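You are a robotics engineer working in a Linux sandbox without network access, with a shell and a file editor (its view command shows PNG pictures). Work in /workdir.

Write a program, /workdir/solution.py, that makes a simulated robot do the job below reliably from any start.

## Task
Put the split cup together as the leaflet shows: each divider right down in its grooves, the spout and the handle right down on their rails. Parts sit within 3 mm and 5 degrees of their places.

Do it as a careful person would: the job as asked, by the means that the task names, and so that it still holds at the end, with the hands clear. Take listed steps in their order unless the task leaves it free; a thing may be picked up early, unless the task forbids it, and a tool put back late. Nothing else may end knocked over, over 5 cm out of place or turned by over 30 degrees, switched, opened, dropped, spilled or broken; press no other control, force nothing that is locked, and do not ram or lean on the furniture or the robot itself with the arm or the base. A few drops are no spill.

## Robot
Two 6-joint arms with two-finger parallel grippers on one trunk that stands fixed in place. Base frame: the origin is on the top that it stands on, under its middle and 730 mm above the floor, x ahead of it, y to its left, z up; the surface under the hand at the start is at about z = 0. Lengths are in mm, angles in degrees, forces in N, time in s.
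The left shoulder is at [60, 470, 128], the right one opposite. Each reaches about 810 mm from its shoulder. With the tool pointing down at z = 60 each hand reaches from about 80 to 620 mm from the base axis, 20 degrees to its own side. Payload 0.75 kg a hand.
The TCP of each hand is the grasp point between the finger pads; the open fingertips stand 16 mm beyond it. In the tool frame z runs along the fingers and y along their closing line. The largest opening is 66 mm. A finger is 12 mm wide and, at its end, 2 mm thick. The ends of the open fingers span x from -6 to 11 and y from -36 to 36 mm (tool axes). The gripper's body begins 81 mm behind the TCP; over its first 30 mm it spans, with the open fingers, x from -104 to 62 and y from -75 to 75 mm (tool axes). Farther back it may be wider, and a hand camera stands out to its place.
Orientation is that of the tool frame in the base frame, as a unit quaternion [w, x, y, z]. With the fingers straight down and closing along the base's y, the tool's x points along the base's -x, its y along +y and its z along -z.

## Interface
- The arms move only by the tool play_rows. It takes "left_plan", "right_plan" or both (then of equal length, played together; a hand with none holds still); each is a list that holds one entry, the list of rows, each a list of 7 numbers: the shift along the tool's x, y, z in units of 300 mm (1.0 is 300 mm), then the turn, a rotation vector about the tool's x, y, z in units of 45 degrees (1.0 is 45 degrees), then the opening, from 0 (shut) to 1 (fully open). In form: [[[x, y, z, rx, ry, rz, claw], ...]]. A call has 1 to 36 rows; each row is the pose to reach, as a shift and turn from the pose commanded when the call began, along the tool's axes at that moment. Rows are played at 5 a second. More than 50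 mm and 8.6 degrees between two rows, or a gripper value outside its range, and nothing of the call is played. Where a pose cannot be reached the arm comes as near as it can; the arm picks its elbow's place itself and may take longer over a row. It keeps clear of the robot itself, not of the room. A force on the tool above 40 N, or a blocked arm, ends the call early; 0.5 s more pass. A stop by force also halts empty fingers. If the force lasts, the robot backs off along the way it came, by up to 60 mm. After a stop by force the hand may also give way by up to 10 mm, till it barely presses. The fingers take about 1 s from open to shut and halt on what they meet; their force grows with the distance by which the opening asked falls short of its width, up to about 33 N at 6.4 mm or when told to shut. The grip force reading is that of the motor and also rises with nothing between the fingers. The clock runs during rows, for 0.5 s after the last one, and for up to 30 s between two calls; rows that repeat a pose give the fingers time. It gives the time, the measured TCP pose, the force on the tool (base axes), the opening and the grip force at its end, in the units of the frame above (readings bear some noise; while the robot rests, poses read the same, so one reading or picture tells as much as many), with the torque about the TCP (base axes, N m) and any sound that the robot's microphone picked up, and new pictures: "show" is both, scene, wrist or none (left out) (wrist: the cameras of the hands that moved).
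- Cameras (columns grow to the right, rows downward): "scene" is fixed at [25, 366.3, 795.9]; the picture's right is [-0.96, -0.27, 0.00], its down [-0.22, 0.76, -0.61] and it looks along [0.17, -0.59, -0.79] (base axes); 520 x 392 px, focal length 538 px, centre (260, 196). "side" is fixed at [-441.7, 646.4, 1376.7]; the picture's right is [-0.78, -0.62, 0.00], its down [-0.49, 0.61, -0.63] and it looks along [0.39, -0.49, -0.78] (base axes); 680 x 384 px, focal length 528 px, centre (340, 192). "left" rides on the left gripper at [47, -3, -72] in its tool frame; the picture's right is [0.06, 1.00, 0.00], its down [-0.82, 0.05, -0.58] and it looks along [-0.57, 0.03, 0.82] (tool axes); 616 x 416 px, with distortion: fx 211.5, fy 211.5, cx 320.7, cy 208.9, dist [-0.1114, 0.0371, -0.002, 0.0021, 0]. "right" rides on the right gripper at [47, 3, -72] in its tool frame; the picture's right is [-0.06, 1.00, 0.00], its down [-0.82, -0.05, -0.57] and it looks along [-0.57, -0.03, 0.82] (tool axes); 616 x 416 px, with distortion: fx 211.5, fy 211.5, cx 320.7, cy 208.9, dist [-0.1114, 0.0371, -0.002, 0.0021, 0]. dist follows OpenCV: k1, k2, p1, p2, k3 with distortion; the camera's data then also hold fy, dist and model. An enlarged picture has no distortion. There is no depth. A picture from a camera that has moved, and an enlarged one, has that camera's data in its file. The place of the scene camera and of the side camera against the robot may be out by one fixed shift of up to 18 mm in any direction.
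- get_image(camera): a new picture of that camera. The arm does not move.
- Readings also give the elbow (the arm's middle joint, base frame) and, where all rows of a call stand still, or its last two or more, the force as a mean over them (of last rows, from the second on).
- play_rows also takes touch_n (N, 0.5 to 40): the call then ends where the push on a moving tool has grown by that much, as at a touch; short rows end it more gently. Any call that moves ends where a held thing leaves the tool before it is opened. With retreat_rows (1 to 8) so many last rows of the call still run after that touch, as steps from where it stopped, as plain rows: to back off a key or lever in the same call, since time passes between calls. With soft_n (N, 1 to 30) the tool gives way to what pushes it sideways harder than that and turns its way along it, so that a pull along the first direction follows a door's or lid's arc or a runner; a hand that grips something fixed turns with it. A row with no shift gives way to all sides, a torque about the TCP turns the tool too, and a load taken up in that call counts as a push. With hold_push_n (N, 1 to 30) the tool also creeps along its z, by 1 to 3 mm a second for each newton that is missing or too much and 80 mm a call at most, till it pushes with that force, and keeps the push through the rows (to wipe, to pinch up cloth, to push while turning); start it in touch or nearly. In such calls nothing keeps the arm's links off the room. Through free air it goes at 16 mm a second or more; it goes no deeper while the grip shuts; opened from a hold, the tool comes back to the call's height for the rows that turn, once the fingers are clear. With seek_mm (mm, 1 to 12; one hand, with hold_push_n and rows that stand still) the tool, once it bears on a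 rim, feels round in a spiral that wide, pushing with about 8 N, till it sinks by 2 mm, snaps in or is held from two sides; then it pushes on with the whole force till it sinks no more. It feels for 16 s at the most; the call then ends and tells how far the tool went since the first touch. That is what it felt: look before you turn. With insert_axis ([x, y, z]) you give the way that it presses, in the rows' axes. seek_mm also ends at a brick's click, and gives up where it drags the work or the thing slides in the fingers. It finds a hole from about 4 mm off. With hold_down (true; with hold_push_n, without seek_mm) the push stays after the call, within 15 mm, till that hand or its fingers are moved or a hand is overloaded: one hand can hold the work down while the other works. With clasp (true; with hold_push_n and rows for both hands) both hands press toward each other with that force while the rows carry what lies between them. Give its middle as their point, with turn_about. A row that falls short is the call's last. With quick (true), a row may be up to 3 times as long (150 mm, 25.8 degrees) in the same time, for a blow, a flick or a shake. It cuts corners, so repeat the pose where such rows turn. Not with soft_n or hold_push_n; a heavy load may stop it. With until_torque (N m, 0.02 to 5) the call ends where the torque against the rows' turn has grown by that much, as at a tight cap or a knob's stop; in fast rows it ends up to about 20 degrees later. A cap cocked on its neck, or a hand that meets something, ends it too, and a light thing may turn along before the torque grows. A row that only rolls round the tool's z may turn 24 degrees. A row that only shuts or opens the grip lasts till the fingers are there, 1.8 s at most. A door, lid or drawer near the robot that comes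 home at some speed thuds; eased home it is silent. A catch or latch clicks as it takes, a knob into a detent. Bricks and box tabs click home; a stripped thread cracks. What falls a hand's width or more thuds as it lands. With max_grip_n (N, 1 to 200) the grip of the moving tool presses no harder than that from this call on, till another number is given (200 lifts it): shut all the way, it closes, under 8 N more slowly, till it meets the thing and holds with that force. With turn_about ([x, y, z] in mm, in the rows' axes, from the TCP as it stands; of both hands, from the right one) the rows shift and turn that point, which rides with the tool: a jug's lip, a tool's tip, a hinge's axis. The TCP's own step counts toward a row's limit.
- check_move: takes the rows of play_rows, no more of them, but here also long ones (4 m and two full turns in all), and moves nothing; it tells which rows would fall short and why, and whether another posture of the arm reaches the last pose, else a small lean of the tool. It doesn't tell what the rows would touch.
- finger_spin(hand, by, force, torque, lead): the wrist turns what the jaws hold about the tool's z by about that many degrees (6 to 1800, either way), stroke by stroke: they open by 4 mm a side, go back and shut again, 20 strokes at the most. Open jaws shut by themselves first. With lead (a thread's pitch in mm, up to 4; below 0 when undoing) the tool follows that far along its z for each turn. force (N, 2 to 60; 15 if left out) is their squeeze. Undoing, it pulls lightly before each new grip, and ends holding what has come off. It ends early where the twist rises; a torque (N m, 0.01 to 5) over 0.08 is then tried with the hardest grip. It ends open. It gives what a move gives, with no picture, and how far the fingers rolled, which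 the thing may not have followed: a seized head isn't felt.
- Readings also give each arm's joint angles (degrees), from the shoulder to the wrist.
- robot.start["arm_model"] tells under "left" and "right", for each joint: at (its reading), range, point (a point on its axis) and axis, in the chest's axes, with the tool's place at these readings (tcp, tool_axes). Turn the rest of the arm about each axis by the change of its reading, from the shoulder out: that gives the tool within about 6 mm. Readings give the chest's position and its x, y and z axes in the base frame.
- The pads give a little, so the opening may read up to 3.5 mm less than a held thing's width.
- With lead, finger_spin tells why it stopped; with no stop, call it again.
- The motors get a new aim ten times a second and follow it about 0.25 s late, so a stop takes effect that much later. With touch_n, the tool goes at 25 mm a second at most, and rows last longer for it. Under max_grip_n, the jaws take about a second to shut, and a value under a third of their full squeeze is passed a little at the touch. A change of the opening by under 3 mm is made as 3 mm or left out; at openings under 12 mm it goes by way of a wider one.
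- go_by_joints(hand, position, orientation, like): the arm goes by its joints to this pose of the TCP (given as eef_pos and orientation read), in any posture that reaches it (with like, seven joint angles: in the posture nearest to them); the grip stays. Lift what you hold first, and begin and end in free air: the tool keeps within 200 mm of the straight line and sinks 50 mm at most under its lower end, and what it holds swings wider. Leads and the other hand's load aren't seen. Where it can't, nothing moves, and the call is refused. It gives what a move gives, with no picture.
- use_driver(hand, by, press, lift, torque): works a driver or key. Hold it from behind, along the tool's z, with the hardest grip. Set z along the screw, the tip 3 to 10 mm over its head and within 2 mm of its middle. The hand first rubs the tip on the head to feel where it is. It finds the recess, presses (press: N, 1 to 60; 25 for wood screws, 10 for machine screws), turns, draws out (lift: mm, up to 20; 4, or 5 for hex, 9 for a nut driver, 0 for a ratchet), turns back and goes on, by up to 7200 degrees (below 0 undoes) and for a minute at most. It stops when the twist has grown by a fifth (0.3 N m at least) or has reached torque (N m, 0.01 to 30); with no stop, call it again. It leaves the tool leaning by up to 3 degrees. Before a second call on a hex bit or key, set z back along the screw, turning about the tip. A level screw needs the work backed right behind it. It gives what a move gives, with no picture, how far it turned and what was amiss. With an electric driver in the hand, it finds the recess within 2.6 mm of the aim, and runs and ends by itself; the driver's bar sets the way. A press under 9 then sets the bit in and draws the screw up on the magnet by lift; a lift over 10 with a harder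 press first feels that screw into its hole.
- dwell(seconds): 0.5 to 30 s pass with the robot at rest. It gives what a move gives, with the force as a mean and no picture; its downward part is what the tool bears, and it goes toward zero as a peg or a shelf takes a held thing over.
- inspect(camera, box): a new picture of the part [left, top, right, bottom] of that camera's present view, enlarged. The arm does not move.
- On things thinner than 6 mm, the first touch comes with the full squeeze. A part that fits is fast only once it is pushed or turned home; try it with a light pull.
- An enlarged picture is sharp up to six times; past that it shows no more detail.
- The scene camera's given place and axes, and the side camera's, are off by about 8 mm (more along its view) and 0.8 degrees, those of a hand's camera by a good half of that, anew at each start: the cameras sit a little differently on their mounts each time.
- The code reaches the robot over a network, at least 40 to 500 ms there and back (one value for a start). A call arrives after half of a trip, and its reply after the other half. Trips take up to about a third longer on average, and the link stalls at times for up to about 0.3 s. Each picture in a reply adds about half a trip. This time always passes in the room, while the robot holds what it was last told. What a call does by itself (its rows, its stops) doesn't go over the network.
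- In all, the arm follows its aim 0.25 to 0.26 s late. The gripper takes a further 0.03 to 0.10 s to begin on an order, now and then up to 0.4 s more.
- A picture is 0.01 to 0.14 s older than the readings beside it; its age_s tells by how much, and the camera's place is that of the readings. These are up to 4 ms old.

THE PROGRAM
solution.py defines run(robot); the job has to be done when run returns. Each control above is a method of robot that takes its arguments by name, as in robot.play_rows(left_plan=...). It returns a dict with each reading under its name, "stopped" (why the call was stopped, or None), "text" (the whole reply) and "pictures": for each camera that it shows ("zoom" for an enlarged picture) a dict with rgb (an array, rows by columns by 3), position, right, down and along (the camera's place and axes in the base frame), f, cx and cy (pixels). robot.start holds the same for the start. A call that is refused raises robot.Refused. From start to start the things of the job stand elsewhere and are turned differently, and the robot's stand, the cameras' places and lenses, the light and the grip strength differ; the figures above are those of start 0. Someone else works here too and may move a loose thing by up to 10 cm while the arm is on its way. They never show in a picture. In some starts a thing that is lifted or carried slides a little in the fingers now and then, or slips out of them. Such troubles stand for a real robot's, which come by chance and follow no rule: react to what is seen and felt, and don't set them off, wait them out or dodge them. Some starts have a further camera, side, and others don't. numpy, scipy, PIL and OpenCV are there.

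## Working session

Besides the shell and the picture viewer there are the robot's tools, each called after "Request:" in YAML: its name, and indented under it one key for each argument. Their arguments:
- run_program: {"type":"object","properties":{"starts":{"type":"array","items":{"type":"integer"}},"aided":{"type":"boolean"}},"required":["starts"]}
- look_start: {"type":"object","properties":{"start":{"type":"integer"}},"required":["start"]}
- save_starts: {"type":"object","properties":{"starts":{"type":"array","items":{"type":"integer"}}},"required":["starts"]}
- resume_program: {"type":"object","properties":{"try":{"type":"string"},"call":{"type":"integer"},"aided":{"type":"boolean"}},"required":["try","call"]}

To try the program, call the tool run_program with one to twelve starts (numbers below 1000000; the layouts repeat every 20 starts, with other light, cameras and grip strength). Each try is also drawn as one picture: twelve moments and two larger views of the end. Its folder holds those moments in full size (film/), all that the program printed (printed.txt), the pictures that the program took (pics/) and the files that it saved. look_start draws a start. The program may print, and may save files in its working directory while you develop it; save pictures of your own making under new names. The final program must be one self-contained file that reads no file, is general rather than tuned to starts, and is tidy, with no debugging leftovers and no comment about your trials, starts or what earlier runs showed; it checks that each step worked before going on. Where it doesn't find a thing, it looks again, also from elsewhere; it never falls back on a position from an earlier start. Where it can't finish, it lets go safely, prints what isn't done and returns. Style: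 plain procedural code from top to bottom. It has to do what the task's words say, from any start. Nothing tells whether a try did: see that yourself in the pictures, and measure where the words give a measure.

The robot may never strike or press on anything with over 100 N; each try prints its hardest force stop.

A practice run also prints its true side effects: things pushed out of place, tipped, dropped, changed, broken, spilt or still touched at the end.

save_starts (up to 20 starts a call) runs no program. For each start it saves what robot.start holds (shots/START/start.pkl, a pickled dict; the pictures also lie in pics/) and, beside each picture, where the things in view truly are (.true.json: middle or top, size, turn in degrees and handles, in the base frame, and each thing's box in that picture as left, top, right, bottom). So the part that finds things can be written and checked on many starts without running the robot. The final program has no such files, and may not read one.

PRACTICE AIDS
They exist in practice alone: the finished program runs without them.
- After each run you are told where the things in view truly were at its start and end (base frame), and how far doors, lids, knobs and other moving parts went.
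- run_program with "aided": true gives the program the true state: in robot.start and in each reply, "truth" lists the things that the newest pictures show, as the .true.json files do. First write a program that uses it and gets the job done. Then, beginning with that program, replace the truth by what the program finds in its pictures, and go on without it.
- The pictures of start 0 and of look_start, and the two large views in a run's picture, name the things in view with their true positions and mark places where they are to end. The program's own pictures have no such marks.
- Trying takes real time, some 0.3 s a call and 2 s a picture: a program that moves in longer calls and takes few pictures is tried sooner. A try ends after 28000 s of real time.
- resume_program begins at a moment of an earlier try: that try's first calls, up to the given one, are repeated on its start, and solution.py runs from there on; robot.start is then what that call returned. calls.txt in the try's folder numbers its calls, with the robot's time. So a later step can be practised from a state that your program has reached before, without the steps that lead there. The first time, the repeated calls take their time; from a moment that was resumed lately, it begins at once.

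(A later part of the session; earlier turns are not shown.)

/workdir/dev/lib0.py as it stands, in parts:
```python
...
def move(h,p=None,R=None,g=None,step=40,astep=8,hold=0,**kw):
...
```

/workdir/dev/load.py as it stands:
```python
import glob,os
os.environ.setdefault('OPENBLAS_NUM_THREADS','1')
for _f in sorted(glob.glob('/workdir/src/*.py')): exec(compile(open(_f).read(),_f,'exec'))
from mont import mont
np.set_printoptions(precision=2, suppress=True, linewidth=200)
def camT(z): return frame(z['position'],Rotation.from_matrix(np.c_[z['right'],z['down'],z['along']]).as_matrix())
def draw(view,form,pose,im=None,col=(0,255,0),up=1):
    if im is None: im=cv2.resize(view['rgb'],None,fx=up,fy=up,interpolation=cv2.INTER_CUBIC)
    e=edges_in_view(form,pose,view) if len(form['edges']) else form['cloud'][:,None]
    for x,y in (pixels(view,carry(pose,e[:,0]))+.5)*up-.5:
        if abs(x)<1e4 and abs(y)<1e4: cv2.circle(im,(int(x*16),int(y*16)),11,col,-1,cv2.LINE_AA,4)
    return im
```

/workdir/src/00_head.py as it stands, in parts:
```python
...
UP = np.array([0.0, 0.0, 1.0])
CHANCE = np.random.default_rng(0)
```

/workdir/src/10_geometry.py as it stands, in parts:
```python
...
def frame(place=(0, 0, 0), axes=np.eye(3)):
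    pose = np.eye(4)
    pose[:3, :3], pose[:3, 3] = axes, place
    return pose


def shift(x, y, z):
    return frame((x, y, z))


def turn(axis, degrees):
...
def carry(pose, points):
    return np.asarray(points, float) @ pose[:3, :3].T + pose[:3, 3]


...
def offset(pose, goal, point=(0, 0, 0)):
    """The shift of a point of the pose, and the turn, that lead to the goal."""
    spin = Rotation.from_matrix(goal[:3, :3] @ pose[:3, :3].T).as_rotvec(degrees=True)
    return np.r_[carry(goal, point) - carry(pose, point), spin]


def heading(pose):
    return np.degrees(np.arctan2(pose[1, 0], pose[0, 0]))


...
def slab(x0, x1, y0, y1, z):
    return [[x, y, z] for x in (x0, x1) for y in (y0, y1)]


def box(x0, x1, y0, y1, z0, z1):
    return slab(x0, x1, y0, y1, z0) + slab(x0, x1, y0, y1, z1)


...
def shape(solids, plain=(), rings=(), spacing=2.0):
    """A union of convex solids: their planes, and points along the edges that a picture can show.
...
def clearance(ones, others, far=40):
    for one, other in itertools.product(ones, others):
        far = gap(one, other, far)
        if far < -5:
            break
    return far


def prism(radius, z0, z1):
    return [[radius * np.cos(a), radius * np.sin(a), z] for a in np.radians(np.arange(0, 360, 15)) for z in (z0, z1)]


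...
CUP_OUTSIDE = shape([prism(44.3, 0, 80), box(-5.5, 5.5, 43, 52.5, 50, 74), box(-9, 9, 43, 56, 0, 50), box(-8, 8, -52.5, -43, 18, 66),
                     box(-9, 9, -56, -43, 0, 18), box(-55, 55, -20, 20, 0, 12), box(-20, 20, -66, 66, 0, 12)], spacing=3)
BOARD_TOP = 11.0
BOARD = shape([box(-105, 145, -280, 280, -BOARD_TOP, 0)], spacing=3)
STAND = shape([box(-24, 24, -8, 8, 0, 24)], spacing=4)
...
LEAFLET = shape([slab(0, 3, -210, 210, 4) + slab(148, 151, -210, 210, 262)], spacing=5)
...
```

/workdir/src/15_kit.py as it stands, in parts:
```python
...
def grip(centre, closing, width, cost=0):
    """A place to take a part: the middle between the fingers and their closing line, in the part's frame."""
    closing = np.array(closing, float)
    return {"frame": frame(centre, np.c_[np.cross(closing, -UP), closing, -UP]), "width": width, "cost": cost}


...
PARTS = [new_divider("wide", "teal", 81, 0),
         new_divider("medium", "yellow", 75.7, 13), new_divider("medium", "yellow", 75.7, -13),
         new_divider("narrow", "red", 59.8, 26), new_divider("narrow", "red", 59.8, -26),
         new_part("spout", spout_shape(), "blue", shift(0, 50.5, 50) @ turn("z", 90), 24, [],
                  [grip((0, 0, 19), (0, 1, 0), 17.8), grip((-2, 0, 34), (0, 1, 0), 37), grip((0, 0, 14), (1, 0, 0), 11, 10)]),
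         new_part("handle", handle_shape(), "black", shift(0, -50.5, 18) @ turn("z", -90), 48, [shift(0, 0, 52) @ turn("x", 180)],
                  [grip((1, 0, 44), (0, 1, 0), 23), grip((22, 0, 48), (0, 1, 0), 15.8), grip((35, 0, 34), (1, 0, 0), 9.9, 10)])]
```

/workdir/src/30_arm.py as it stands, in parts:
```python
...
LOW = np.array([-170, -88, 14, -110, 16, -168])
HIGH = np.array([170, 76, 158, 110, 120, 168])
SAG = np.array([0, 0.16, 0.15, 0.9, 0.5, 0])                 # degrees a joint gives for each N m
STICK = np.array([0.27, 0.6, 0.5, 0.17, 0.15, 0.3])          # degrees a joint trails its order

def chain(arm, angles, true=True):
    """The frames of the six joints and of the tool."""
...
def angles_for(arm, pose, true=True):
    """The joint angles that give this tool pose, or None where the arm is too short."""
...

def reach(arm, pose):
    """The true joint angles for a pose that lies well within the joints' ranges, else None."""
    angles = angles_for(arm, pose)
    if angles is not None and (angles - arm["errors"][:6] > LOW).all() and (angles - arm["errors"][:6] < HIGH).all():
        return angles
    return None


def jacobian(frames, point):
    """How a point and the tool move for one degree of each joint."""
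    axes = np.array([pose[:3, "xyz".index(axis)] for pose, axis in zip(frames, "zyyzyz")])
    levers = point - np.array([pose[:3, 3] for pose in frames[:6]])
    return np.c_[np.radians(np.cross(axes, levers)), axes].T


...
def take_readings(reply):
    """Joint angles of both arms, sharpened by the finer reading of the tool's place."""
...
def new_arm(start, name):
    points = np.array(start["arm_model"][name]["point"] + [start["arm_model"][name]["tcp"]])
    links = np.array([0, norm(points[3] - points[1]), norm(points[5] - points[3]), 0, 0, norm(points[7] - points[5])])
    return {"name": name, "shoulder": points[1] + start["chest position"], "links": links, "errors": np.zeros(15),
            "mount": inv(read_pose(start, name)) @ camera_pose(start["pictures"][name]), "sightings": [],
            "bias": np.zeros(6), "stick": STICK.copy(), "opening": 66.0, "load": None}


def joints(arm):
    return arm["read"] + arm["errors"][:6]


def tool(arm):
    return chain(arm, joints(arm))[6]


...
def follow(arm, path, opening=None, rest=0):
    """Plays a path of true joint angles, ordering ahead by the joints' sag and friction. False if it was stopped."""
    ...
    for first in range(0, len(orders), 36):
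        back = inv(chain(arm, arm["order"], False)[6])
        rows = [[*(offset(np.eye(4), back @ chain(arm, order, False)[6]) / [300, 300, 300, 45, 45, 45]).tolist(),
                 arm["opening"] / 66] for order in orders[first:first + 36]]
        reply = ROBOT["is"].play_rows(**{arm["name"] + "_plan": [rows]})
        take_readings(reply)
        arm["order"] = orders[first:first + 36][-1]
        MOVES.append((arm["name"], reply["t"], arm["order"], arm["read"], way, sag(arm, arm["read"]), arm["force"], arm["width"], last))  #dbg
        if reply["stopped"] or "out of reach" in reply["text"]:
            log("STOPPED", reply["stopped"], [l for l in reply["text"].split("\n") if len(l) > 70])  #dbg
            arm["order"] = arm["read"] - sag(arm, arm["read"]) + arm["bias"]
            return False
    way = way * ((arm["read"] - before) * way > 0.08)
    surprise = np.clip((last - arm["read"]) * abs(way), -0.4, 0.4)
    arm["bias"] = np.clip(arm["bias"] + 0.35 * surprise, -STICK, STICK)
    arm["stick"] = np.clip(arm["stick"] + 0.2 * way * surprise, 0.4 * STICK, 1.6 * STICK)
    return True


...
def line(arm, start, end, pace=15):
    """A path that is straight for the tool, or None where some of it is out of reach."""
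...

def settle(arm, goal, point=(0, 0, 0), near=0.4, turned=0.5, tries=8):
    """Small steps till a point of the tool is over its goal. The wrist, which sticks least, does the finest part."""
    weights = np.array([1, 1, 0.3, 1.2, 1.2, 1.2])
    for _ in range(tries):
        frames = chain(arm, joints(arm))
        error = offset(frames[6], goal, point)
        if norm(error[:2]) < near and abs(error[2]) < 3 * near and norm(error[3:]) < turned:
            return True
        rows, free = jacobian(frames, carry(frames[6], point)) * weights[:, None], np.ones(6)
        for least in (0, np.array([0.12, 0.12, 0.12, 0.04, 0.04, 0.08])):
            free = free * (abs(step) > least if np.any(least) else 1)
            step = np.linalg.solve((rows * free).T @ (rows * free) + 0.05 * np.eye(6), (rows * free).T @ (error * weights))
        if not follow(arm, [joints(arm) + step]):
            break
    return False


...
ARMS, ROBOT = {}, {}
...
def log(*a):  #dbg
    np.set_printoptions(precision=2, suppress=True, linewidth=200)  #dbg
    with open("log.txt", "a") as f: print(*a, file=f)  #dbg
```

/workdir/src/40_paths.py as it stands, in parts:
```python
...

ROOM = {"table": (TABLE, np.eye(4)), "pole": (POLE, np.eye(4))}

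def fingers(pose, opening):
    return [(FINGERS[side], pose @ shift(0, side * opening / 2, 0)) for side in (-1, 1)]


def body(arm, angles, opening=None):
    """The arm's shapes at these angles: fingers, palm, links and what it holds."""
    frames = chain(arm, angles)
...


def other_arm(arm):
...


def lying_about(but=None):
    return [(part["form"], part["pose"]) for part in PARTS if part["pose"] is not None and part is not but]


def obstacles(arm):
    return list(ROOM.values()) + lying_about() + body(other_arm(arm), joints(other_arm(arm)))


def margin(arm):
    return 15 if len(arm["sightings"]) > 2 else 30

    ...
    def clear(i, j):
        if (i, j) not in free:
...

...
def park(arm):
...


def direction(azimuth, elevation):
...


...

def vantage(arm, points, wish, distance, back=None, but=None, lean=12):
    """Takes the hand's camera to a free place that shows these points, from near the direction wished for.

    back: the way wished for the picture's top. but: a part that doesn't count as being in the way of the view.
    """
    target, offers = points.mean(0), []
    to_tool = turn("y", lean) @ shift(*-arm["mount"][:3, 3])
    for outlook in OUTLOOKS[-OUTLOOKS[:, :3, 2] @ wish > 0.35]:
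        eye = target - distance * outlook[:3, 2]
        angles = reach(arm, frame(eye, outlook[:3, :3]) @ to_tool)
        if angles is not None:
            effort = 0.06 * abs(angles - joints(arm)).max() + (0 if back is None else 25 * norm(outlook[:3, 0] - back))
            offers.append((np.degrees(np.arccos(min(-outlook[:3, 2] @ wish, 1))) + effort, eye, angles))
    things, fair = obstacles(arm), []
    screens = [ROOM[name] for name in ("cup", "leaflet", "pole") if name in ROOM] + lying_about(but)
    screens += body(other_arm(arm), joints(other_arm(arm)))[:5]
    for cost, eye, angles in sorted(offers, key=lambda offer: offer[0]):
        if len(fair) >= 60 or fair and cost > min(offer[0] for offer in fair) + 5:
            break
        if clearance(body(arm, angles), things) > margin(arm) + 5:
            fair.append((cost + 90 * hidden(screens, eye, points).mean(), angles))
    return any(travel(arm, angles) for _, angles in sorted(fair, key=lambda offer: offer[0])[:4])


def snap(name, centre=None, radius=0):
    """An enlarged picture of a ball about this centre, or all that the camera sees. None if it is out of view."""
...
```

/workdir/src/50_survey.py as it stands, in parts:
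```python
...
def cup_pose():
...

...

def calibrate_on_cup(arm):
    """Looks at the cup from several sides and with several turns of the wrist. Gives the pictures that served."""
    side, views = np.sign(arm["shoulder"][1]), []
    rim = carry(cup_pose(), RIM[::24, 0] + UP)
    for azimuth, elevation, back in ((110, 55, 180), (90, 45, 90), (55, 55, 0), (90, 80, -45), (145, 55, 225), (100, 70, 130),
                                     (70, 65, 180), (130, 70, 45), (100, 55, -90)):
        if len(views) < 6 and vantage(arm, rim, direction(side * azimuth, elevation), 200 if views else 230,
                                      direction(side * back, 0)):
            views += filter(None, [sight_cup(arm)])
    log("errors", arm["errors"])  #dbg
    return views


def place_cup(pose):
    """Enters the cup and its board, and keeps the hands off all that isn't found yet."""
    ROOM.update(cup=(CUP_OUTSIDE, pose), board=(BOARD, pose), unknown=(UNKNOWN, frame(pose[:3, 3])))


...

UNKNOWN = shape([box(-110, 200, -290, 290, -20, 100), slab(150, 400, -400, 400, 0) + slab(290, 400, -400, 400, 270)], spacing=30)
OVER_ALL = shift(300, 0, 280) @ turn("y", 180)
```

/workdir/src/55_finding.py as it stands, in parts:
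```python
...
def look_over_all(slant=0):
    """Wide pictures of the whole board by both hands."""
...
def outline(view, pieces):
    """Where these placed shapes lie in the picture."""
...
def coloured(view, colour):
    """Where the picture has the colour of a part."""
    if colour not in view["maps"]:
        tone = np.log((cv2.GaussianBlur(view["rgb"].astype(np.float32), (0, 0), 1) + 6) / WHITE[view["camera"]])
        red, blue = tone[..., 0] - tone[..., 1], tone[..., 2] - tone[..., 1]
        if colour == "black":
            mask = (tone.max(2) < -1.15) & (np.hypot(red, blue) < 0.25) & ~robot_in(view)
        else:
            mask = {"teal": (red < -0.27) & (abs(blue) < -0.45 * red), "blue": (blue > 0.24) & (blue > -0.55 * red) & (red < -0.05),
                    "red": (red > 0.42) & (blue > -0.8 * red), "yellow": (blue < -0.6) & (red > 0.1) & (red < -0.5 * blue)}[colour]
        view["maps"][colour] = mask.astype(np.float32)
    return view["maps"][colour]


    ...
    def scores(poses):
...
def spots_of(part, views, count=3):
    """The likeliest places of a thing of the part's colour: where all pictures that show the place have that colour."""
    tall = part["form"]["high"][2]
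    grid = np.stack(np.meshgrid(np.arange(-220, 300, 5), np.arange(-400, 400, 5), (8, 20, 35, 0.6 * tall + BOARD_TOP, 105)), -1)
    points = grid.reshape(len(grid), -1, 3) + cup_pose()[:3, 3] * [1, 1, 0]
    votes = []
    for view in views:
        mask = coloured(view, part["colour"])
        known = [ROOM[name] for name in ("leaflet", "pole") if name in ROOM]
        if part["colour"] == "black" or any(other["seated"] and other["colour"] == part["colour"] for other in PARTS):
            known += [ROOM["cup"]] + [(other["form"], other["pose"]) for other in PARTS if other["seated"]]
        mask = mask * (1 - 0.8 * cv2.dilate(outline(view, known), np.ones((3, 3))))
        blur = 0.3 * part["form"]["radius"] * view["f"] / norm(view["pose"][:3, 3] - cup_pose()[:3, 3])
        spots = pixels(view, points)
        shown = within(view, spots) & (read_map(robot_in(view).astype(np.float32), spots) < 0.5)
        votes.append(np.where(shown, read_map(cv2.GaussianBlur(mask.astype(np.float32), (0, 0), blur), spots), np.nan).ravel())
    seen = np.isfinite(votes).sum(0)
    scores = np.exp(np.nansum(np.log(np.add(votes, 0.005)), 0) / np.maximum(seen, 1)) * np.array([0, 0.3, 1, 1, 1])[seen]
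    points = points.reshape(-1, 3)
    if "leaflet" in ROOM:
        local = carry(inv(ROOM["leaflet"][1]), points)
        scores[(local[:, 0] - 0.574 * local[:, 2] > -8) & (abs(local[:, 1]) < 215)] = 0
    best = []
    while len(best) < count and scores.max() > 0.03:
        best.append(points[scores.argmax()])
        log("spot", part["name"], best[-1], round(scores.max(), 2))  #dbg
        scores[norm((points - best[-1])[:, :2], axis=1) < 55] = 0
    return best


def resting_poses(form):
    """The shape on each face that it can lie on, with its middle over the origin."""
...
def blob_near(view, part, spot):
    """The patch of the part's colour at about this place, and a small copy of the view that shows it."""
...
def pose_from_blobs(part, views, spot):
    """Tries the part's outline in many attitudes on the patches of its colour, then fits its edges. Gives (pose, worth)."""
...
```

View /workdir/v/a.png

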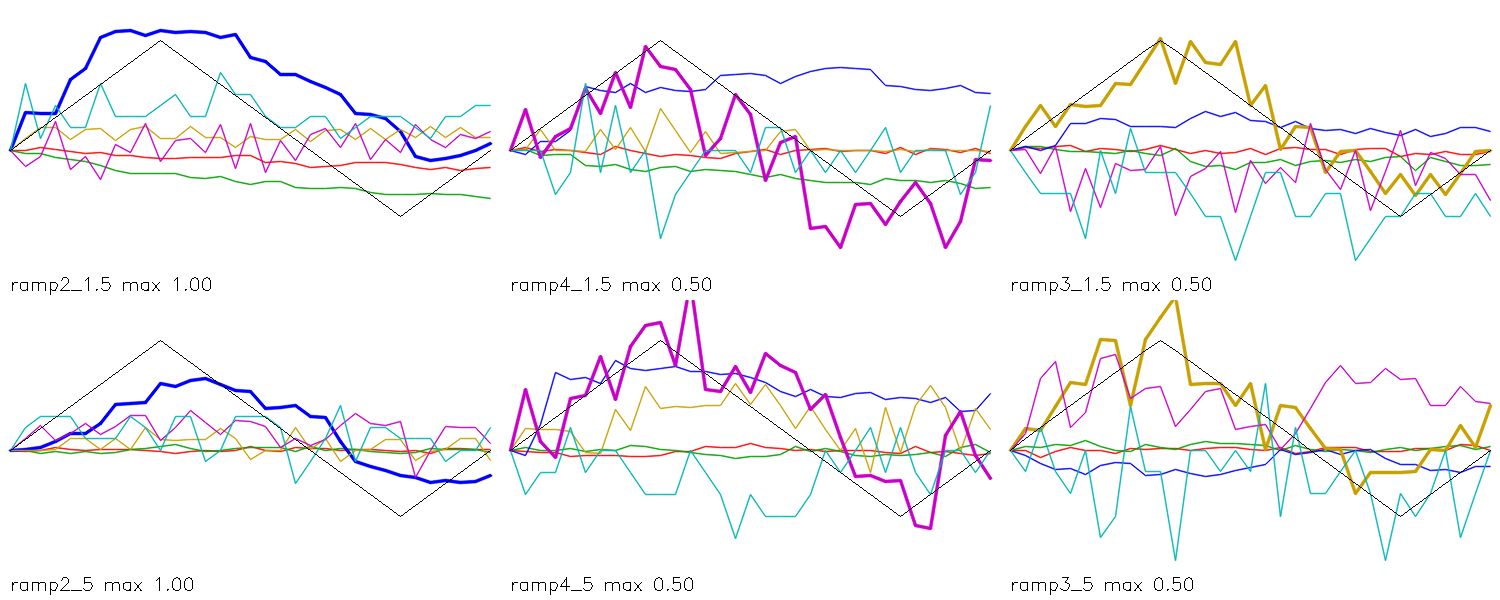

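```bash
cd /workdir && python - <<'E'
s=open('src/30_arm.py').read()
a=s.index("def settle"); b=s.index("def calibrate")
s=s[:a]+'''def move(arm, goal, opening=None, pace=15, rest=0):
    path = line(arm, tool(arm), goal, pace)
    return path is not None and follow(arm, path, opening, rest)


def set_fingers(arm, opening):
    rows = 2 + int(abs(opening - arm["width"]) / 13)
    return follow(arm, [joints(arm)] * rows, opening)


def settle(arm, goal, point=(0, 0, 0), near=0.5, tries=14):
    """Small steps till a point of the tool is over its goal. The joints stick and jump, so it may take several."""
    weights = np.array([1, 1, 0.4, 1.5, 1.5, 1.0])
    for count in range(tries):
        frames, allowed = chain(arm, joints(arm)), near * (1 + count / 10)
        error = offset(frames[6], goal, point)
        if norm(error[:2]) < allowed and abs(error[2]) < 0.9 + allowed and norm(error[3:]) < 0.4 + 0.6 * allowed:
            log("    settled", count, error)  #dbg
            return True
        rows, step = jacobian(frames, carry(frames[6], point)) * weights[:, None], np.ones(6)
        for least in (0, np.array([0.08, 0.12, 0.15, 0.04, 0.04, 0.15])):
            free = rows * (abs(step) > least)
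            step = np.linalg.solve(free.T @ free + 0.05 * np.eye(6), free.T @ (error * weights))
        if not follow(arm, [joints(arm) + step * (1 if abs(step).max() > 0.6 else 0.75)] * 2):
            break
    log("    not settled", error)  #dbg
    return False


'''+s[b:]
s=s.replace('arm["bias"] + 0.35 * surprise','arm["bias"] + 0.2 * surprise').replace('0.2 * way * surprise, 0.4 * STICK, 1.6 * STICK','0.1 * way * surprise, 0.5 * STICK, 1.5 * STICK')
s=s.replace("STICK = np.array([0.27, 0.6, 0.5, 0.17, 0.15, 0.3]) ","STICK = np.array([0.23, 0.55, 0.35, 0.12, 0.1, 0.2])")
s=s.replace('''def reach(arm, pose):
    """The true joint angles for a pose that lies well within the joints' ranges, else None."""
    angles = angles_for(arm, pose)
    if angles is not None and (angles - arm["errors"][:6] > LOW).all() and (angles - arm["errors"][:6] < HIGH).all():
        return angles
    return None
''','''def leeway(arm, angles):
    """How many degrees the joints are from the ends of their ranges."""
    return min((angles - arm["errors"][:6] - LOW).min(), (HIGH - angles + arm["errors"][:6]).min())


def reach(arm, pose):
    """The true joint angles for a pose that lies within the joints' ranges, else None."""
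    angles = angles_for(arm, pose)
    return angles if angles is not None and leeway(arm, angles) > 0 else None
''')
s=s.replace('''        if reply["stopped"] or "out of reach" in reply["text"]:''','''        arm["stopped"] = reply["stopped"]
        if reply["stopped"] or "out of reach" in reply["text"]:''')
open('src/30_arm.py','w').write(s)

s=open('src/40_paths.py').read()
s=s.replace('''def lying_about(but=None):
    return [(part["form"], part["pose"]) for part in PARTS if part["pose"] is not None and part is not but]


def obstacles(arm):
    return list(ROOM.values()) + lying_about() + body(other_arm(arm), joints(other_arm(arm)))
''','''def lying_about(but=None):
    return [(part["form"], part["pose"]) for part in PARTS if part["pose"] is not None and part is not but]


def obstacles(arm):
    """What an arm on its way keeps clear of; the cover lies over all that stands on the board."""
    return ([ROOM[name] for name in ("table", "pole", "cover", "leaflet") if name in ROOM]
            + [piece for piece in lying_about() if carry(piece[1], piece[0]["cloud"])[:, 2].max() > COVER_TOP]
            + body(other_arm(arm), joints(other_arm(arm))))
''')
s=s.replace("back=None, but=None, lean=12):","back=None, but=None, avoid=(), lean=12):")
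s=s.replace("things, fair = obstacles(arm), []","things, fair = obstacles(arm) + list(avoid), []")
s=s.replace('for name in ("cup", "leaflet", "pole") if name in ROOM] + lying_about(but)','for name in ("cup", "pole") if name in ROOM] + lying_about(but)')
s=s.replace('ROOM = {"table"','COVER_TOP = 110\nROOM = {"table"')
open('src/40_paths.py','w').write(s)

s=open('src/50_survey.py').read()
s=s.replace('''    """Enters the cup and its board, and keeps the hands off all that isn't found yet."""
    ROOM.update(cup=(CUP_OUTSIDE, pose), board=(BOARD, pose), unknown=(UNKNOWN, frame(pose[:3, 3])))
''','''    """Enters the cup and its board. Till the leaflet is found, the hands stay out of the space behind the board."""
    ROOM.update(cup=(CUP_OUTSIDE, pose), board=(BOARD, pose), cover=(COVER, pose), leaflet=(BEHIND, frame(pose[:3, 3])))
''')
s=s.replace("UNKNOWN = shape([box(-110, 200, -290, 290, -20, 100), slab(150, 400, -400, 400, 0) + slab(290, 400, -400, 400, 270)], spacing=30)",
"COVER = shape([box(-110, 200, -290, 290, -20, COVER_TOP - BOARD_TOP)], spacing=30)\nBEHIND = shape([slab(150, 400, -400, 400, 0) + slab(290, 400, -400, 400, 270)], spacing=30)")
open('src/50_survey.py','w').write(s)

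s=open('src/55_finding.py').read()
s=s.replace('(red < -0.27) & (abs(blue) < -0.45 * red)','(red < -0.18) & (abs(blue) < -0.5 * red)')
s=s.replace('''        known = [ROOM[name] for name in ("leaflet", "pole") if name in ROOM]
        if part["colour"] == "black" or any(other["seated"] and other["colour"] == part["colour"] for other in PARTS):
            known += [ROOM["cup"]] + [(other["form"], other["pose"]) for other in PARTS if other["seated"]]
        mask = mask * (1 - 0.8 * cv2.dilate(outline(view, known), np.ones((3, 3))))
''','''        misleading = [ROOM["leaflet"], ROOM["pole"]] + [ROOM["cup"]] * (part["colour"] == "black")
        alike = [(other["form"], other["pose"]) for other in PARTS if other["colour"] == part["colour"] and other["pose"] is not None]
        mask = mask * (1 - 0.8 * outline(view, misleading)) * (1 - cv2.dilate(outline(view, alike), np.ones((5, 5))))
''')
s=s.replace('''    if "leaflet" in ROOM:
        local = carry(inv(ROOM["leaflet"][1]), points)
        scores[(local[:, 0] - 0.574 * local[:, 2] > -8) & (abs(local[:, 1]) < 215)] = 0
''','''    if ROOM["leaflet"][0] is LEAFLET:
        local = carry(inv(ROOM["leaflet"][1]), points)
        scores[(local[:, 0] - 0.574 * local[:, 2] > -4) & (abs(local[:, 1]) < 215)] = 0
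''')
s+='''

def look_at(name, part, centre, spare=25):
    """An enlarged picture of the part's surroundings, with all else that is known as screens."""
    view = snap(name, centre, part["form"]["radius"] + spare)
    if view:
        view["screens"] += lying_about(part) + [piece for key, piece in ROOM.items() if key == "cup" or key.startswith("stand")]
    return view


def nearer_arm(spot):
    return min(ARMS.values(), key=lambda arm: norm(arm["shoulder"] - spot))


def look_closely(part, spot):
    """Two pictures of a place from different sides."""
    arm, views = nearer_arm(spot), []
    park(other_arm(arm))
    side = np.sign(arm["shoulder"][1])
    for azimuth, elevation in ((85, 65), (165, 55)):
        if vantage(arm, spot + CHANCE.uniform(-15, 15, (12, 3)) + 10 * UP, direction(side * azimuth, elevation), 250 - spot[2] / 2, but=part):
            views += filter(None, [look_at(arm["name"], part, spot)])
    return views


def adopt(part, views, spot):
    """Fits the part at this spot; keeps the pose if it is good and no other part is there."""
    pose, worth = pose_from_blobs(part, views, spot)
    if worth < (0.66 if part["colour"] == "black" else 0.7):
        return False
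    middle, lowest = carry(pose, part["form"]["middle"]), carry(pose, part["form"]["cloud"])[:, 2].min()
    log("found", part["name"], [v["n"] for v in views], round(worth, 2), middle, round(heading(pose), 1), pose[2, :3], round(lowest, 1))  #dbg
    if lowest < -6 or any(norm(carry(place, form["middle"]) - middle) < 8 for form, place in lying_about(part)):
        return False
    part["pose"] = max((pose @ twin for twin in part["twins"]), key=lambda option: option[2, 2])
    if "divider" in part["name"] and pose[2, 2] > 0.98 and lowest < BOARD_TOP + 6 and norm(middle[:2] - cup_pose()[:2, 3]) > 60:
        ROOM["stand %d %d" % tuple(middle[:2] / 20)] = STAND, shift(*pose[:2, 3], BOARD_TOP) @ turn("z", heading(pose))
    return True


def find_parts(parts, wide=None):
    """Looks for those parts from above and, where that isn't enough, from close by and from other sides."""
    for part in parts:
        part["pose"] = None
    for slant in (0, 40, -35):
        wide = wide or look_over_all(slant)
        for closely in (False, True):
            for part in parts:
                for spot in spots_of(part, wide, 3 if closely else 1) if part["pose"] is None else ():
                    views = look_closely(part, spot) if closely else [look_at(name, part, spot) for name in ARMS]
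                    views = [view for view in views if view and blob_near(view, part, spot)]
                    if len(views) > 1 - closely and adopt(part, views, spot):
                        break
        if all(part["pose"] is not None for part in parts):
            return True
        wide = None
    return False
'''
open('src/55_finding.py','w').write(s)

s=open('src/15_kit.py').read()
s=s.replace("[grip((0, 0, 19), (0, 1, 0), 17.8), grip((-2, 0, 34), (0, 1, 0), 37), grip((0, 0, 14), (1, 0, 0), 11, 10)]",
"[grip((-3.5, 0, 34), (0, 1, 0), 37.2), grip((0, 0, 16), (0, 1, 0), 17.8), grip((7, 0, 30), (1, 0, 0), 25, 15),\n                   grip((0, 0, 14), (1, 0, 0), 11, 10)]")
s=s.replace("[grip((1, 0, 44), (0, 1, 0), 23), grip((22, 0, 48), (0, 1, 0), 15.8), grip((35, 0, 34), (1, 0, 0), 9.9, 10)]",
"[grip((1, 0, 44), (0, 1, 0), 23), grip((22, 0, 48), (0, 1, 0), 15.8, 8), grip((17.2, 0, 47), (1, 0, 0), 45.4, 15),\n                   grip((35, 0, 30), (1, 0, 0), 9.9, 15)]")
open('src/15_kit.py','w').write(s)
E
cat > src/60_planning.py <<'E'


# ---------------------------------------------------------------- choosing a grasp

TIP = np.array([2.3, 0, 17])
SAFE = COVER_TOP + 18


def grasps(part):
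    """All ways in which the fingers fit on the part: the tool's pose in the part's frame, and how far they may open."""
    if "grasps" not in part:
        part["grasps"], itself = [], [(part["form"], np.eye(4))]
        for place, angle, deep in itertools.product(part["grips"], range(-100, 101, 10), (6, 2, -2)):
            for flip, twin in itertools.product((0, 180), part["twins"][:1] if part["twins"][-1][2, 2] > 0 else part["twins"]):
                hand = twin @ place["frame"] @ turn("y", angle) @ turn("z", flip) @ shift(-TIP[0], 0, deep - TIP[2])
                spares = [spare for spare in (18, 11, 6) if place["width"] + spare <= 66 and all(
                    clearance(fingers(hand @ shift(0, 0, -back), place["width"] + spare), itself, 3) > 2 for back in (0, 8, 20))]
                if spares and clearance(fingers(hand, place["width"] + 1), itself, 1) > 0.2:
                    part["grasps"].append({"hand": hand, "width": place["width"], "spares": spares,
                                           "cost": place["cost"] + {6: 0, 2: 12, -2: 40}[deep]})
    return part["grasps"]


def slant(pose):
    return np.degrees(np.arccos(np.clip(-pose[2, 2], -1, 1)))


def strain(arm, pose):
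    """A cost for a leaning tool and for joints near their ends; None where the pose is out of reach."""
    angles = reach(arm, pose)
    if angles is None or slant(pose) > 62:
        return None
    return 0.2 * slant(pose) + 0.008 * slant(pose) ** 2 + 60 / (1.5 + leeway(arm, angles) / 2)


def surroundings(part):
    """The floor, and all else that the hand has to keep off when it is down among the things."""
    floor = [ROOM["table"], ROOM["board"]]
    return floor, [piece for name, piece in ROOM.items() if name not in ("table", "board", "cover")] + lying_about(part)


def backed_out(hand):
    """The pose back along the tool's axis at which the fingertips are above all things."""
    return hand @ shift(0, 0, -max(45, (SAFE + 8 - carry(hand, TIP)[2]) / -hand[2, 2]))


def way_in(arm, part, hand, grasp):
    """The cost of the straight way along the tool's axis to or from this pose, and the opening for it; or None."""
    floor, things = surroundings(part)
    far = norm(backed_out(hand)[:3, 3] - hand[:3, 3])
    postures = [reach(arm, hand @ shift(0, 0, -back)) for back in (0, 12, 30, *np.arange(far, 40, -30))]
    if any(angles is None for angles in postures) or np.ptp(postures, axis=0).max() > 90:
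        return None
    room = min(clearance(body(dict(arm, load=None), angles)[2:], floor + things, 25) for angles in postures)
    if room < 9:
        return None
    best = None
    for spare in grasp["spares"]:
        opening = grasp["width"] + spare
        under = clearance(fingers(hand, opening), floor, 8)
        beside = min(clearance(fingers(hand @ shift(0, 0, -back), opening), things, 10) for back in (0, 6, 14, 25, 45, 70))
        if under > -0.3 and beside > 1.5:
            cost = 150 / room + 12 / (under + 1) + 30 / beside + 90 / spare
            best = min(filter(None, (best, (cost, opening))))
    return best


def way_up(arm, part, pose, hand, first=28):
    """Stops for the tool that lift the part from this pose to above all things; None if there are none."""
    _, things = surroundings(part)
    rise = max(first, SAFE - min(carry(pose, part["form"]["cloud"])[:, 2].min(), carry(hand, TIP)[2] - 8))
    for rest in (UP, hand[:3, 2] / hand[2, 2]):
        motions = [shift(*first * UP + rest * (rise - first) * share) for share in (0, 0.25, 0.5, 0.75, 1)]
        postures = [reach(arm, motion @ hand) for motion in motions]
        if all(angles is not None for angles in postures) and np.ptp(postures, axis=0).max() < 90 and all(
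                clearance(body(dict(arm, load=None), angles, 20) + [(part["form"], motion @ pose)], things, 3) > 2.5
                for angles, motion in zip(postures, motions)):
            return [motions[0] @ hand, motions[-1] @ hand]
    return None


def taking(arm, part, pose, grasp):
    """How this grasp would take the part at this pose, or set it down there; None if it can't."""
    hand = pose @ grasp["hand"]
    way = way_in(arm, part, hand, grasp)
    lift = way and way_up(arm, part, pose, hand)
    return lift and {"cost": way[0] + strain(arm, hand), "opening": way[1], "lift": lift, "pose": pose}


def hovering(part, seat):
    return shift(0, 0, SAFE - seat[2, 3]) @ seat


def seating(arm, part, seat, grasp):
    """How this grasp would put the part on its seat: the height to let go at, and the opening; None if it can't."""
    hand, best = seat @ grasp["hand"], None
    strains = [strain(arm, pose) for pose in (hand, hovering(part, seat) @ grasp["hand"])]
    if None in strains:
        return None
    _, things = surroundings(part)
    for short in (2, 6, 11, 17, 24):
        way = part["entry"] - short > 12 and way_in(arm, part, shift(0, 0, short) @ hand, grasp)
        if way and all(clearance(fingers(shift(0, 0, short + more) @ hand, grasp["width"]), things, 2) > 1.5 for more in (8, 20, 40)):
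            cost = way[0] + max(strains) + 1.5 * short
            if best and cost > best["cost"]:
                break
            best = {"cost": cost, "short": short, "opening": way[1], "pose": seat}
    return best


def choose(part, ends, enough=6):
    """The best arm and grasp for all these ends, each a (way to handle it, the part's possible poses); or None."""
    offers = []
    for arm, grasp, poses in itertools.product(ARMS.values(), grasps(part), itertools.product(*(poses for _, poses in ends))):
        if all(pose[2, :3] @ grasp["hand"][:3, 2] < -0.45 for pose in poses):
            strains = [strain(arm, pose @ grasp["hand"]) for pose in poses]
            if None not in strains:
                offers.append((grasp["cost"] + sum(strains), arm, grasp, poses))
    plans = []
    for _, arm, grasp, poses in sorted(offers, key=lambda offer: offer[0]):
        steps = []
        for (handle, _), pose in zip(ends, poses):
            key = handle, arm["name"], id(grasp), pose.tobytes()
            if key not in WEIGHED:
                WEIGHED[key] = handle(arm, part, pose, grasp)
            steps += filter(None, [WEIGHED[key]])
            if not WEIGHED[key]:
                break
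        else:
            plans.append({"cost": grasp["cost"] + sum(step["cost"] for step in steps), "arm": arm, "grasp": grasp,
                          "take": steps[0], "leave": steps[-1]})
            if len(plans) >= enough:
                break
    return min(plans, key=lambda plan: plan["cost"], default=None)


def seats(part):
    return [cup_pose() @ part["seat"] @ twin for twin in part["twins"]]


def halfway_poses(part):
    """Free places on the board where the part could be set down, as it lies now or upright, to be taken anew."""
    form, things = part["form"], surroundings(part)[1]
    places = [carry(cup_pose(), (x, y, 0)) for x in range(-60, 91, 15) for y in range(-180, 181, 15)]
    room = [clearance([(BALL, frame(place))], things, 60) for place in places]
    poses = []
    for side in (-1, 1):
        worth = [min(free, form["radius"] + 12) - 0.03 * norm(place[:2] - [220, 0]) - 99 * (side * (place[1] - cup_pose()[1, 3]) < 0)
                 for free, place in zip(room, places)]
        place = frame(places[np.argmax(worth)])
        lying = max(resting_poses(form), key=lambda pose: pose[2, :3] @ part["pose"][2, :3])
        upright = [pose for pose in resting_poses(form) if pose[2, 2] > 0.999 > lying[2, 2] and "divider" not in part["name"]]
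        poses += [place @ turn("z", angle) @ pose for pose in upright + [lying] for angle in range(0, 360, 30)]
    return [pose for pose in poses if clearance([(form, pose)], things, 6) > 5]


def plan_for(part):
    """A grasp that takes the part straight to its seat, or else to a place from which that is easier; or None."""
    WEIGHED.clear()
    direct = choose(part, [(taking, [part["pose"]]), (seating, seats(part))], 14)
    if direct and direct["cost"] < 190:
        return direct
    plans = [direct] if direct else []
    for pose in halfway_poses(part):
        first = choose(part, [(taking, [part["pose"]]), (taking, [pose])], 3)
        second = first and choose(part, [(taking, [pose]), (seating, seats(part))], 3)
        if second:
            plans.append(dict(first, cost=0.4 * first["cost"] + second["cost"] + 30))
    return min(plans, key=lambda plan: plan["cost"], default=None)


WEIGHED = {}
BALL = shape([prism(2, 5, 9)])
E
cat > dev/plan_all.py <<'E'
exec(open('dev/load.py').read())
import json,sys
def truth_pose(part,t):
    f=part['form']
    if t['tilt']<5: R=turn('z',t['yaw'])
    else:
        # choose the resting face by tilt
        c=sorted(resting_poses(f),key=lambda p:abs(np.degrees(np.arccos(p[2,2]))-t['tilt'])+(0 if part['name']!='handle' else 50*abs(p[2,0]))+(0 if part['name']!='spout' or t['tilt']<88 else 50*(1-p[2,0])))[0]
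        R=frame(axes=c[:3,:3]); R=turn('z',t['yaw']-(heading(R) if abs(R[2,0])<.99 else 0))@R
    p=shift(*np.array(t['centre'])-carry(R,f['middle']))@R
    return shift(0,0,t['foot_top_z'][0]-carry(p,f['cloud'])[:,2].min())@p
for s in map(int,sys.argv[1:]):
    d=pickle.load(open(f'shots/{s}/start.pkl','rb'))
    th={(t['name'],tuple(t['centre'])):t for f in glob.glob(f'shots/{s}/pics/*.true.json') for t in json.load(open(f))['things']}
    get=lambda n:[t for t in th.values() if n in t['name']]
    for n in('left','right'): ARMS[n]=new_arm(d,n)
    take_readings(d)
    for k in [k for k in ROOM if k.startswith('stand')]: del ROOM[k]
    c=[t for t in th.values() if t['name']=='split cup'][0]['centre']; place_cup(shift(c[0],c[1],11))
    l=(get('leaflet') or [dict(centre=[c[0]+285,c[1]],yaw=-90)])[0]; ROOM['leaflet']=LEAFLET,shift(*l['centre'][:2],0)@turn('z',l['yaw']+90)@shift(-96.5,0,0)
    for p,r in zip(PARTS,((-50,135),(96,210),(26,-210),(25,210),(-50,-135))):
        p['pose']=shift(c[0]+r[0],c[1]+r[1],11)@turn('z',-90); ROOM['stand%s'%(r,)]=STAND,p['pose']
    for p in PARTS[5:]: p['pose']=truth_pose(p,get(p['name'])[0]) if get(p['name']) else None
    out=[]
    for p in PARTS:
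        for leg in range(3):
            if p['pose'] is None: break
            t0=time.time(); pl=plan_for(p)
            if not pl: out.append(f"{p['name'][:3]} NONE {time.time()-t0:.0f}s"); break
            g=pl['grasp']
            out.append(f"{p['name'][:3]} {pl['arm']['name'][0]} c{pl['cost']:.0f} w{g['width']:.0f} {slant(p['pose']@g['hand']):.0f}/{slant(pl['leave']['pose']@g['hand']):.0f} s{pl['leave'].get('short','VIA')}"+(f" {time.time()-t0:.0f}s" if time.time()-t0>3 else ''))
            p['pose']=pl['leave']['pose']
            if 'short' in pl['leave']: break
        p['pose']=seats(p)[0]
    print(s,c[:2],' | '.join(out),flush=True)
E
(python dev/plan_all.py 0 1 2 3 4 5 6 7 8 9 > /tmp/a.txt 2>&1 &  python dev/plan_all.py 10 11 12 13 14 15 16 17 18 19 > /tmp/b.txt 2>&1; wait); cat /tmp/a.txt /tmp/b.txt
```

```text
0 [220.0, -100.0] wid r c43 w3 0/0 s2 | med l c95 w3 20/20 s17 | med r c66 w3 0/0 s17 | nar r c86 w3 20/20 s17 | nar r c66 w3 0/0 s17 | spo NONE 2s | han r c50 w16 0/0 s2 3s
1 [170.0, 50.0] wid l c42 w3 0/0 s2 | med l c66 w3 0/0 s17 | med r c74 w3 10/10 s17 | nar l c66 w3 0/0 s17 | nar l c73 w3 10/10 s17 | spo l c43 w37 0/0 s2 | han r c48 w16 0/0 s2
2 [270.0, -50.0] wid r c58 w3 20/20 s2 | med l c85 w3 20/20 s17 | med r c66 w3 0/0 s17 | nar l c87 w3 20/20 s17 | nar r c66 w3 0/0 s17 | spo l c46 w37 0/0 s2 | han r c48 w16 0/0 s2
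3 [220.0, -50.0] wid r c49 w3 10/10 s2 | med l c79 w3 10/10 s17 | med r c66 w3 0/0 s17 | nar l c80 w3 10/10 s17 | nar r c66 w3 0/0 s17 | spo l c45 w37 0/0 s2 | han r c48 w16 0/0 s2
4 [270.0, -100.0] wid r c48 w3 10/10 s2 | med l c101 w3 30/30 s17 | med r c66 w3 0/0 s17 | nar r c88 w3 20/20 s17 | nar r c66 w3 0/0 s17 | spo r c56 w37 10/10 s2 | han r c50 w16 0/0 s2
5 [220.0, -50.0] wid r c49 w3 10/10 s2 | med l c79 w3 10/10 s17 | med r c66 w3 0/0 s17 | nar l c80 w3 10/10 s17 | nar r c66 w3 0/0 s17 | spo l c51 w37 10/10 s2 | han r c47 w16 0/0 s2
6 [220.0, -50.0] wid r c49 w3 10/10 s2 | med l c79 w3 10/10 s17 | med r c66 w3 0/0 s17 | nar l c80 w3 10/10 s17 | nar r c66 w3 0/0 s17 | spo r c45 w37 0/0 s2 | han r c47 w16 0/0 s2
7 [320.0, 0.0] wid l c51 w3 10/10 s2 | med l c76 w3 10/10 s17 | med r c75 w3 10/10 s17 | nar l c80 w3 10/10 s17 | nar r c74 w3 10/10 s17 | spo l c47 w37 0/0 s2 | han r c49 w16 0/0 s2
8 [270.0, -100.0] wid r c48 w3 10/10 s2 | med l c101 w3 30/30 s17 | med r c66 w3 0/0 s17 | nar r c88 w3 20/20 s17 | nar r c66 w3 0/0 s17 | spo r c60 w37 20/20 s2 | han r c171 w45 30/60 s24
9 [270.0, -100.0] wid r c48 w3 10/10 s2 | med l c101 w3 30/30 s17 | med r c66 w3 0/0 s17 | nar r c88 w3 20/20 s17 | nar r c66 w3 0/0 s17 | spo r c45 w37 0/0 s2 | han r c214 w10 10/10 sVIA 9s | han r c156 w45 40/50 s24
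10 [320.0, -100.0] wid r c49 w3 10/10 s2 | med l c115 w3 40/40 s17 | med r c66 w3 0/0 s17 | nar r c100 w3 30/30 s17 | nar r c66 w3 0/0 s17 | spo NONE 1s | han r c48 w16 0/0 s2 3s
11 [170.0, 50.0] wid l c42 w3 0/0 s2 | med l c66 w3 0/0 s17 | med r c74 w3 10/10 s17 | nar l c66 w3 0/0 s17 | nar l c73 w3 10/10 s17 | spo l c61 w37 0/0 s2 | han r c57 w16 0/0 s2
12 [220.0, -50.0] wid r c49 w3 10/10 s2 | med l c79 w3 10/10 s17 | med r c66 w3 0/0 s17 | nar l c80 w3 10/10 s17 | nar r c66 w3 0/0 s17 | spo r c133 w37 7/7 sVIA 10s | spo r c80 w37 43/20 s2 | han r c48 w16 0/0 s2
13 [270.0, 0.0] wid l c47 w3 0/0 s2 | med l c73 w3 10/10 s17 | med r c70 w3 0/0 s17 | nar l c74 w3 10/10 s17 | nar r c69 w3 0/0 s17 | spo l c45 w37 0/0 s2 | han r c50 w16 0/0 s2
14 [220.0, -50.0] wid r c49 w3 10/10 s2 | med l c79 w3 10/10 s17 | med r c66 w3 0/0 s17 | nar l c80 w3 10/10 s17 | nar r c66 w3 0/0 s17 | spo l c45 w37 0/0 s2 | han r c48 w16 0/0 s2
15 [220.0, -50.0] wid r c49 w3 10/10 s2 | med l c79 w3 10/10 s17 | med r c66 w3 0/0 s17 | nar l c80 w3 10/10 s17 | nar r c66 w3 0/0 s17 | spo l c46 w37 0/0 s2 | han r c48 w16 0/0 s2
16 [220.0, 0.0] wid l c44 w3 0/0 s2 | med l c68 w3 0/0 s17 | med r c67 w3 0/0 s17 | nar l c69 w3 0/0 s17 | nar r c67 w3 0/0 s17 | spo l c44 w37 0/0 s2 | han r c47 w16 0/0 s2
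17 [270.0, 50.0] wid l c43 w3 0/0 s2 | med l c67 w3 0/0 s17 | med r c84 w3 10/10 s17 | nar l c67 w3 0/0 s17 | nar r c81 w3 10/10 s17 | spo l c43 w37 0/0 s2 | han r c53 w16 0/0 s2
18 [320.0, -100.0] wid r c49 w3 10/10 s2 | med l c115 w3 40/40 s17 | med r c66 w3 0/0 s17 | nar r c100 w3 30/30 s17 | nar r c66 w3 0/0 s17 | spo r c49 w37 0/0 s2 | han r c47 w16 0/0 s2
19 [220.0, -100.0] wid r c43 w3 0/0 s2 | med l c94 w3 20/20 s17 | med r c66 w3 0/0 s17 | nar r c86 w3 20/20 s17 | nar r c66 w3 0/0 s17 | spo r c46 w37 0/0 s2 | han r c47 w16 0/0 s2
```

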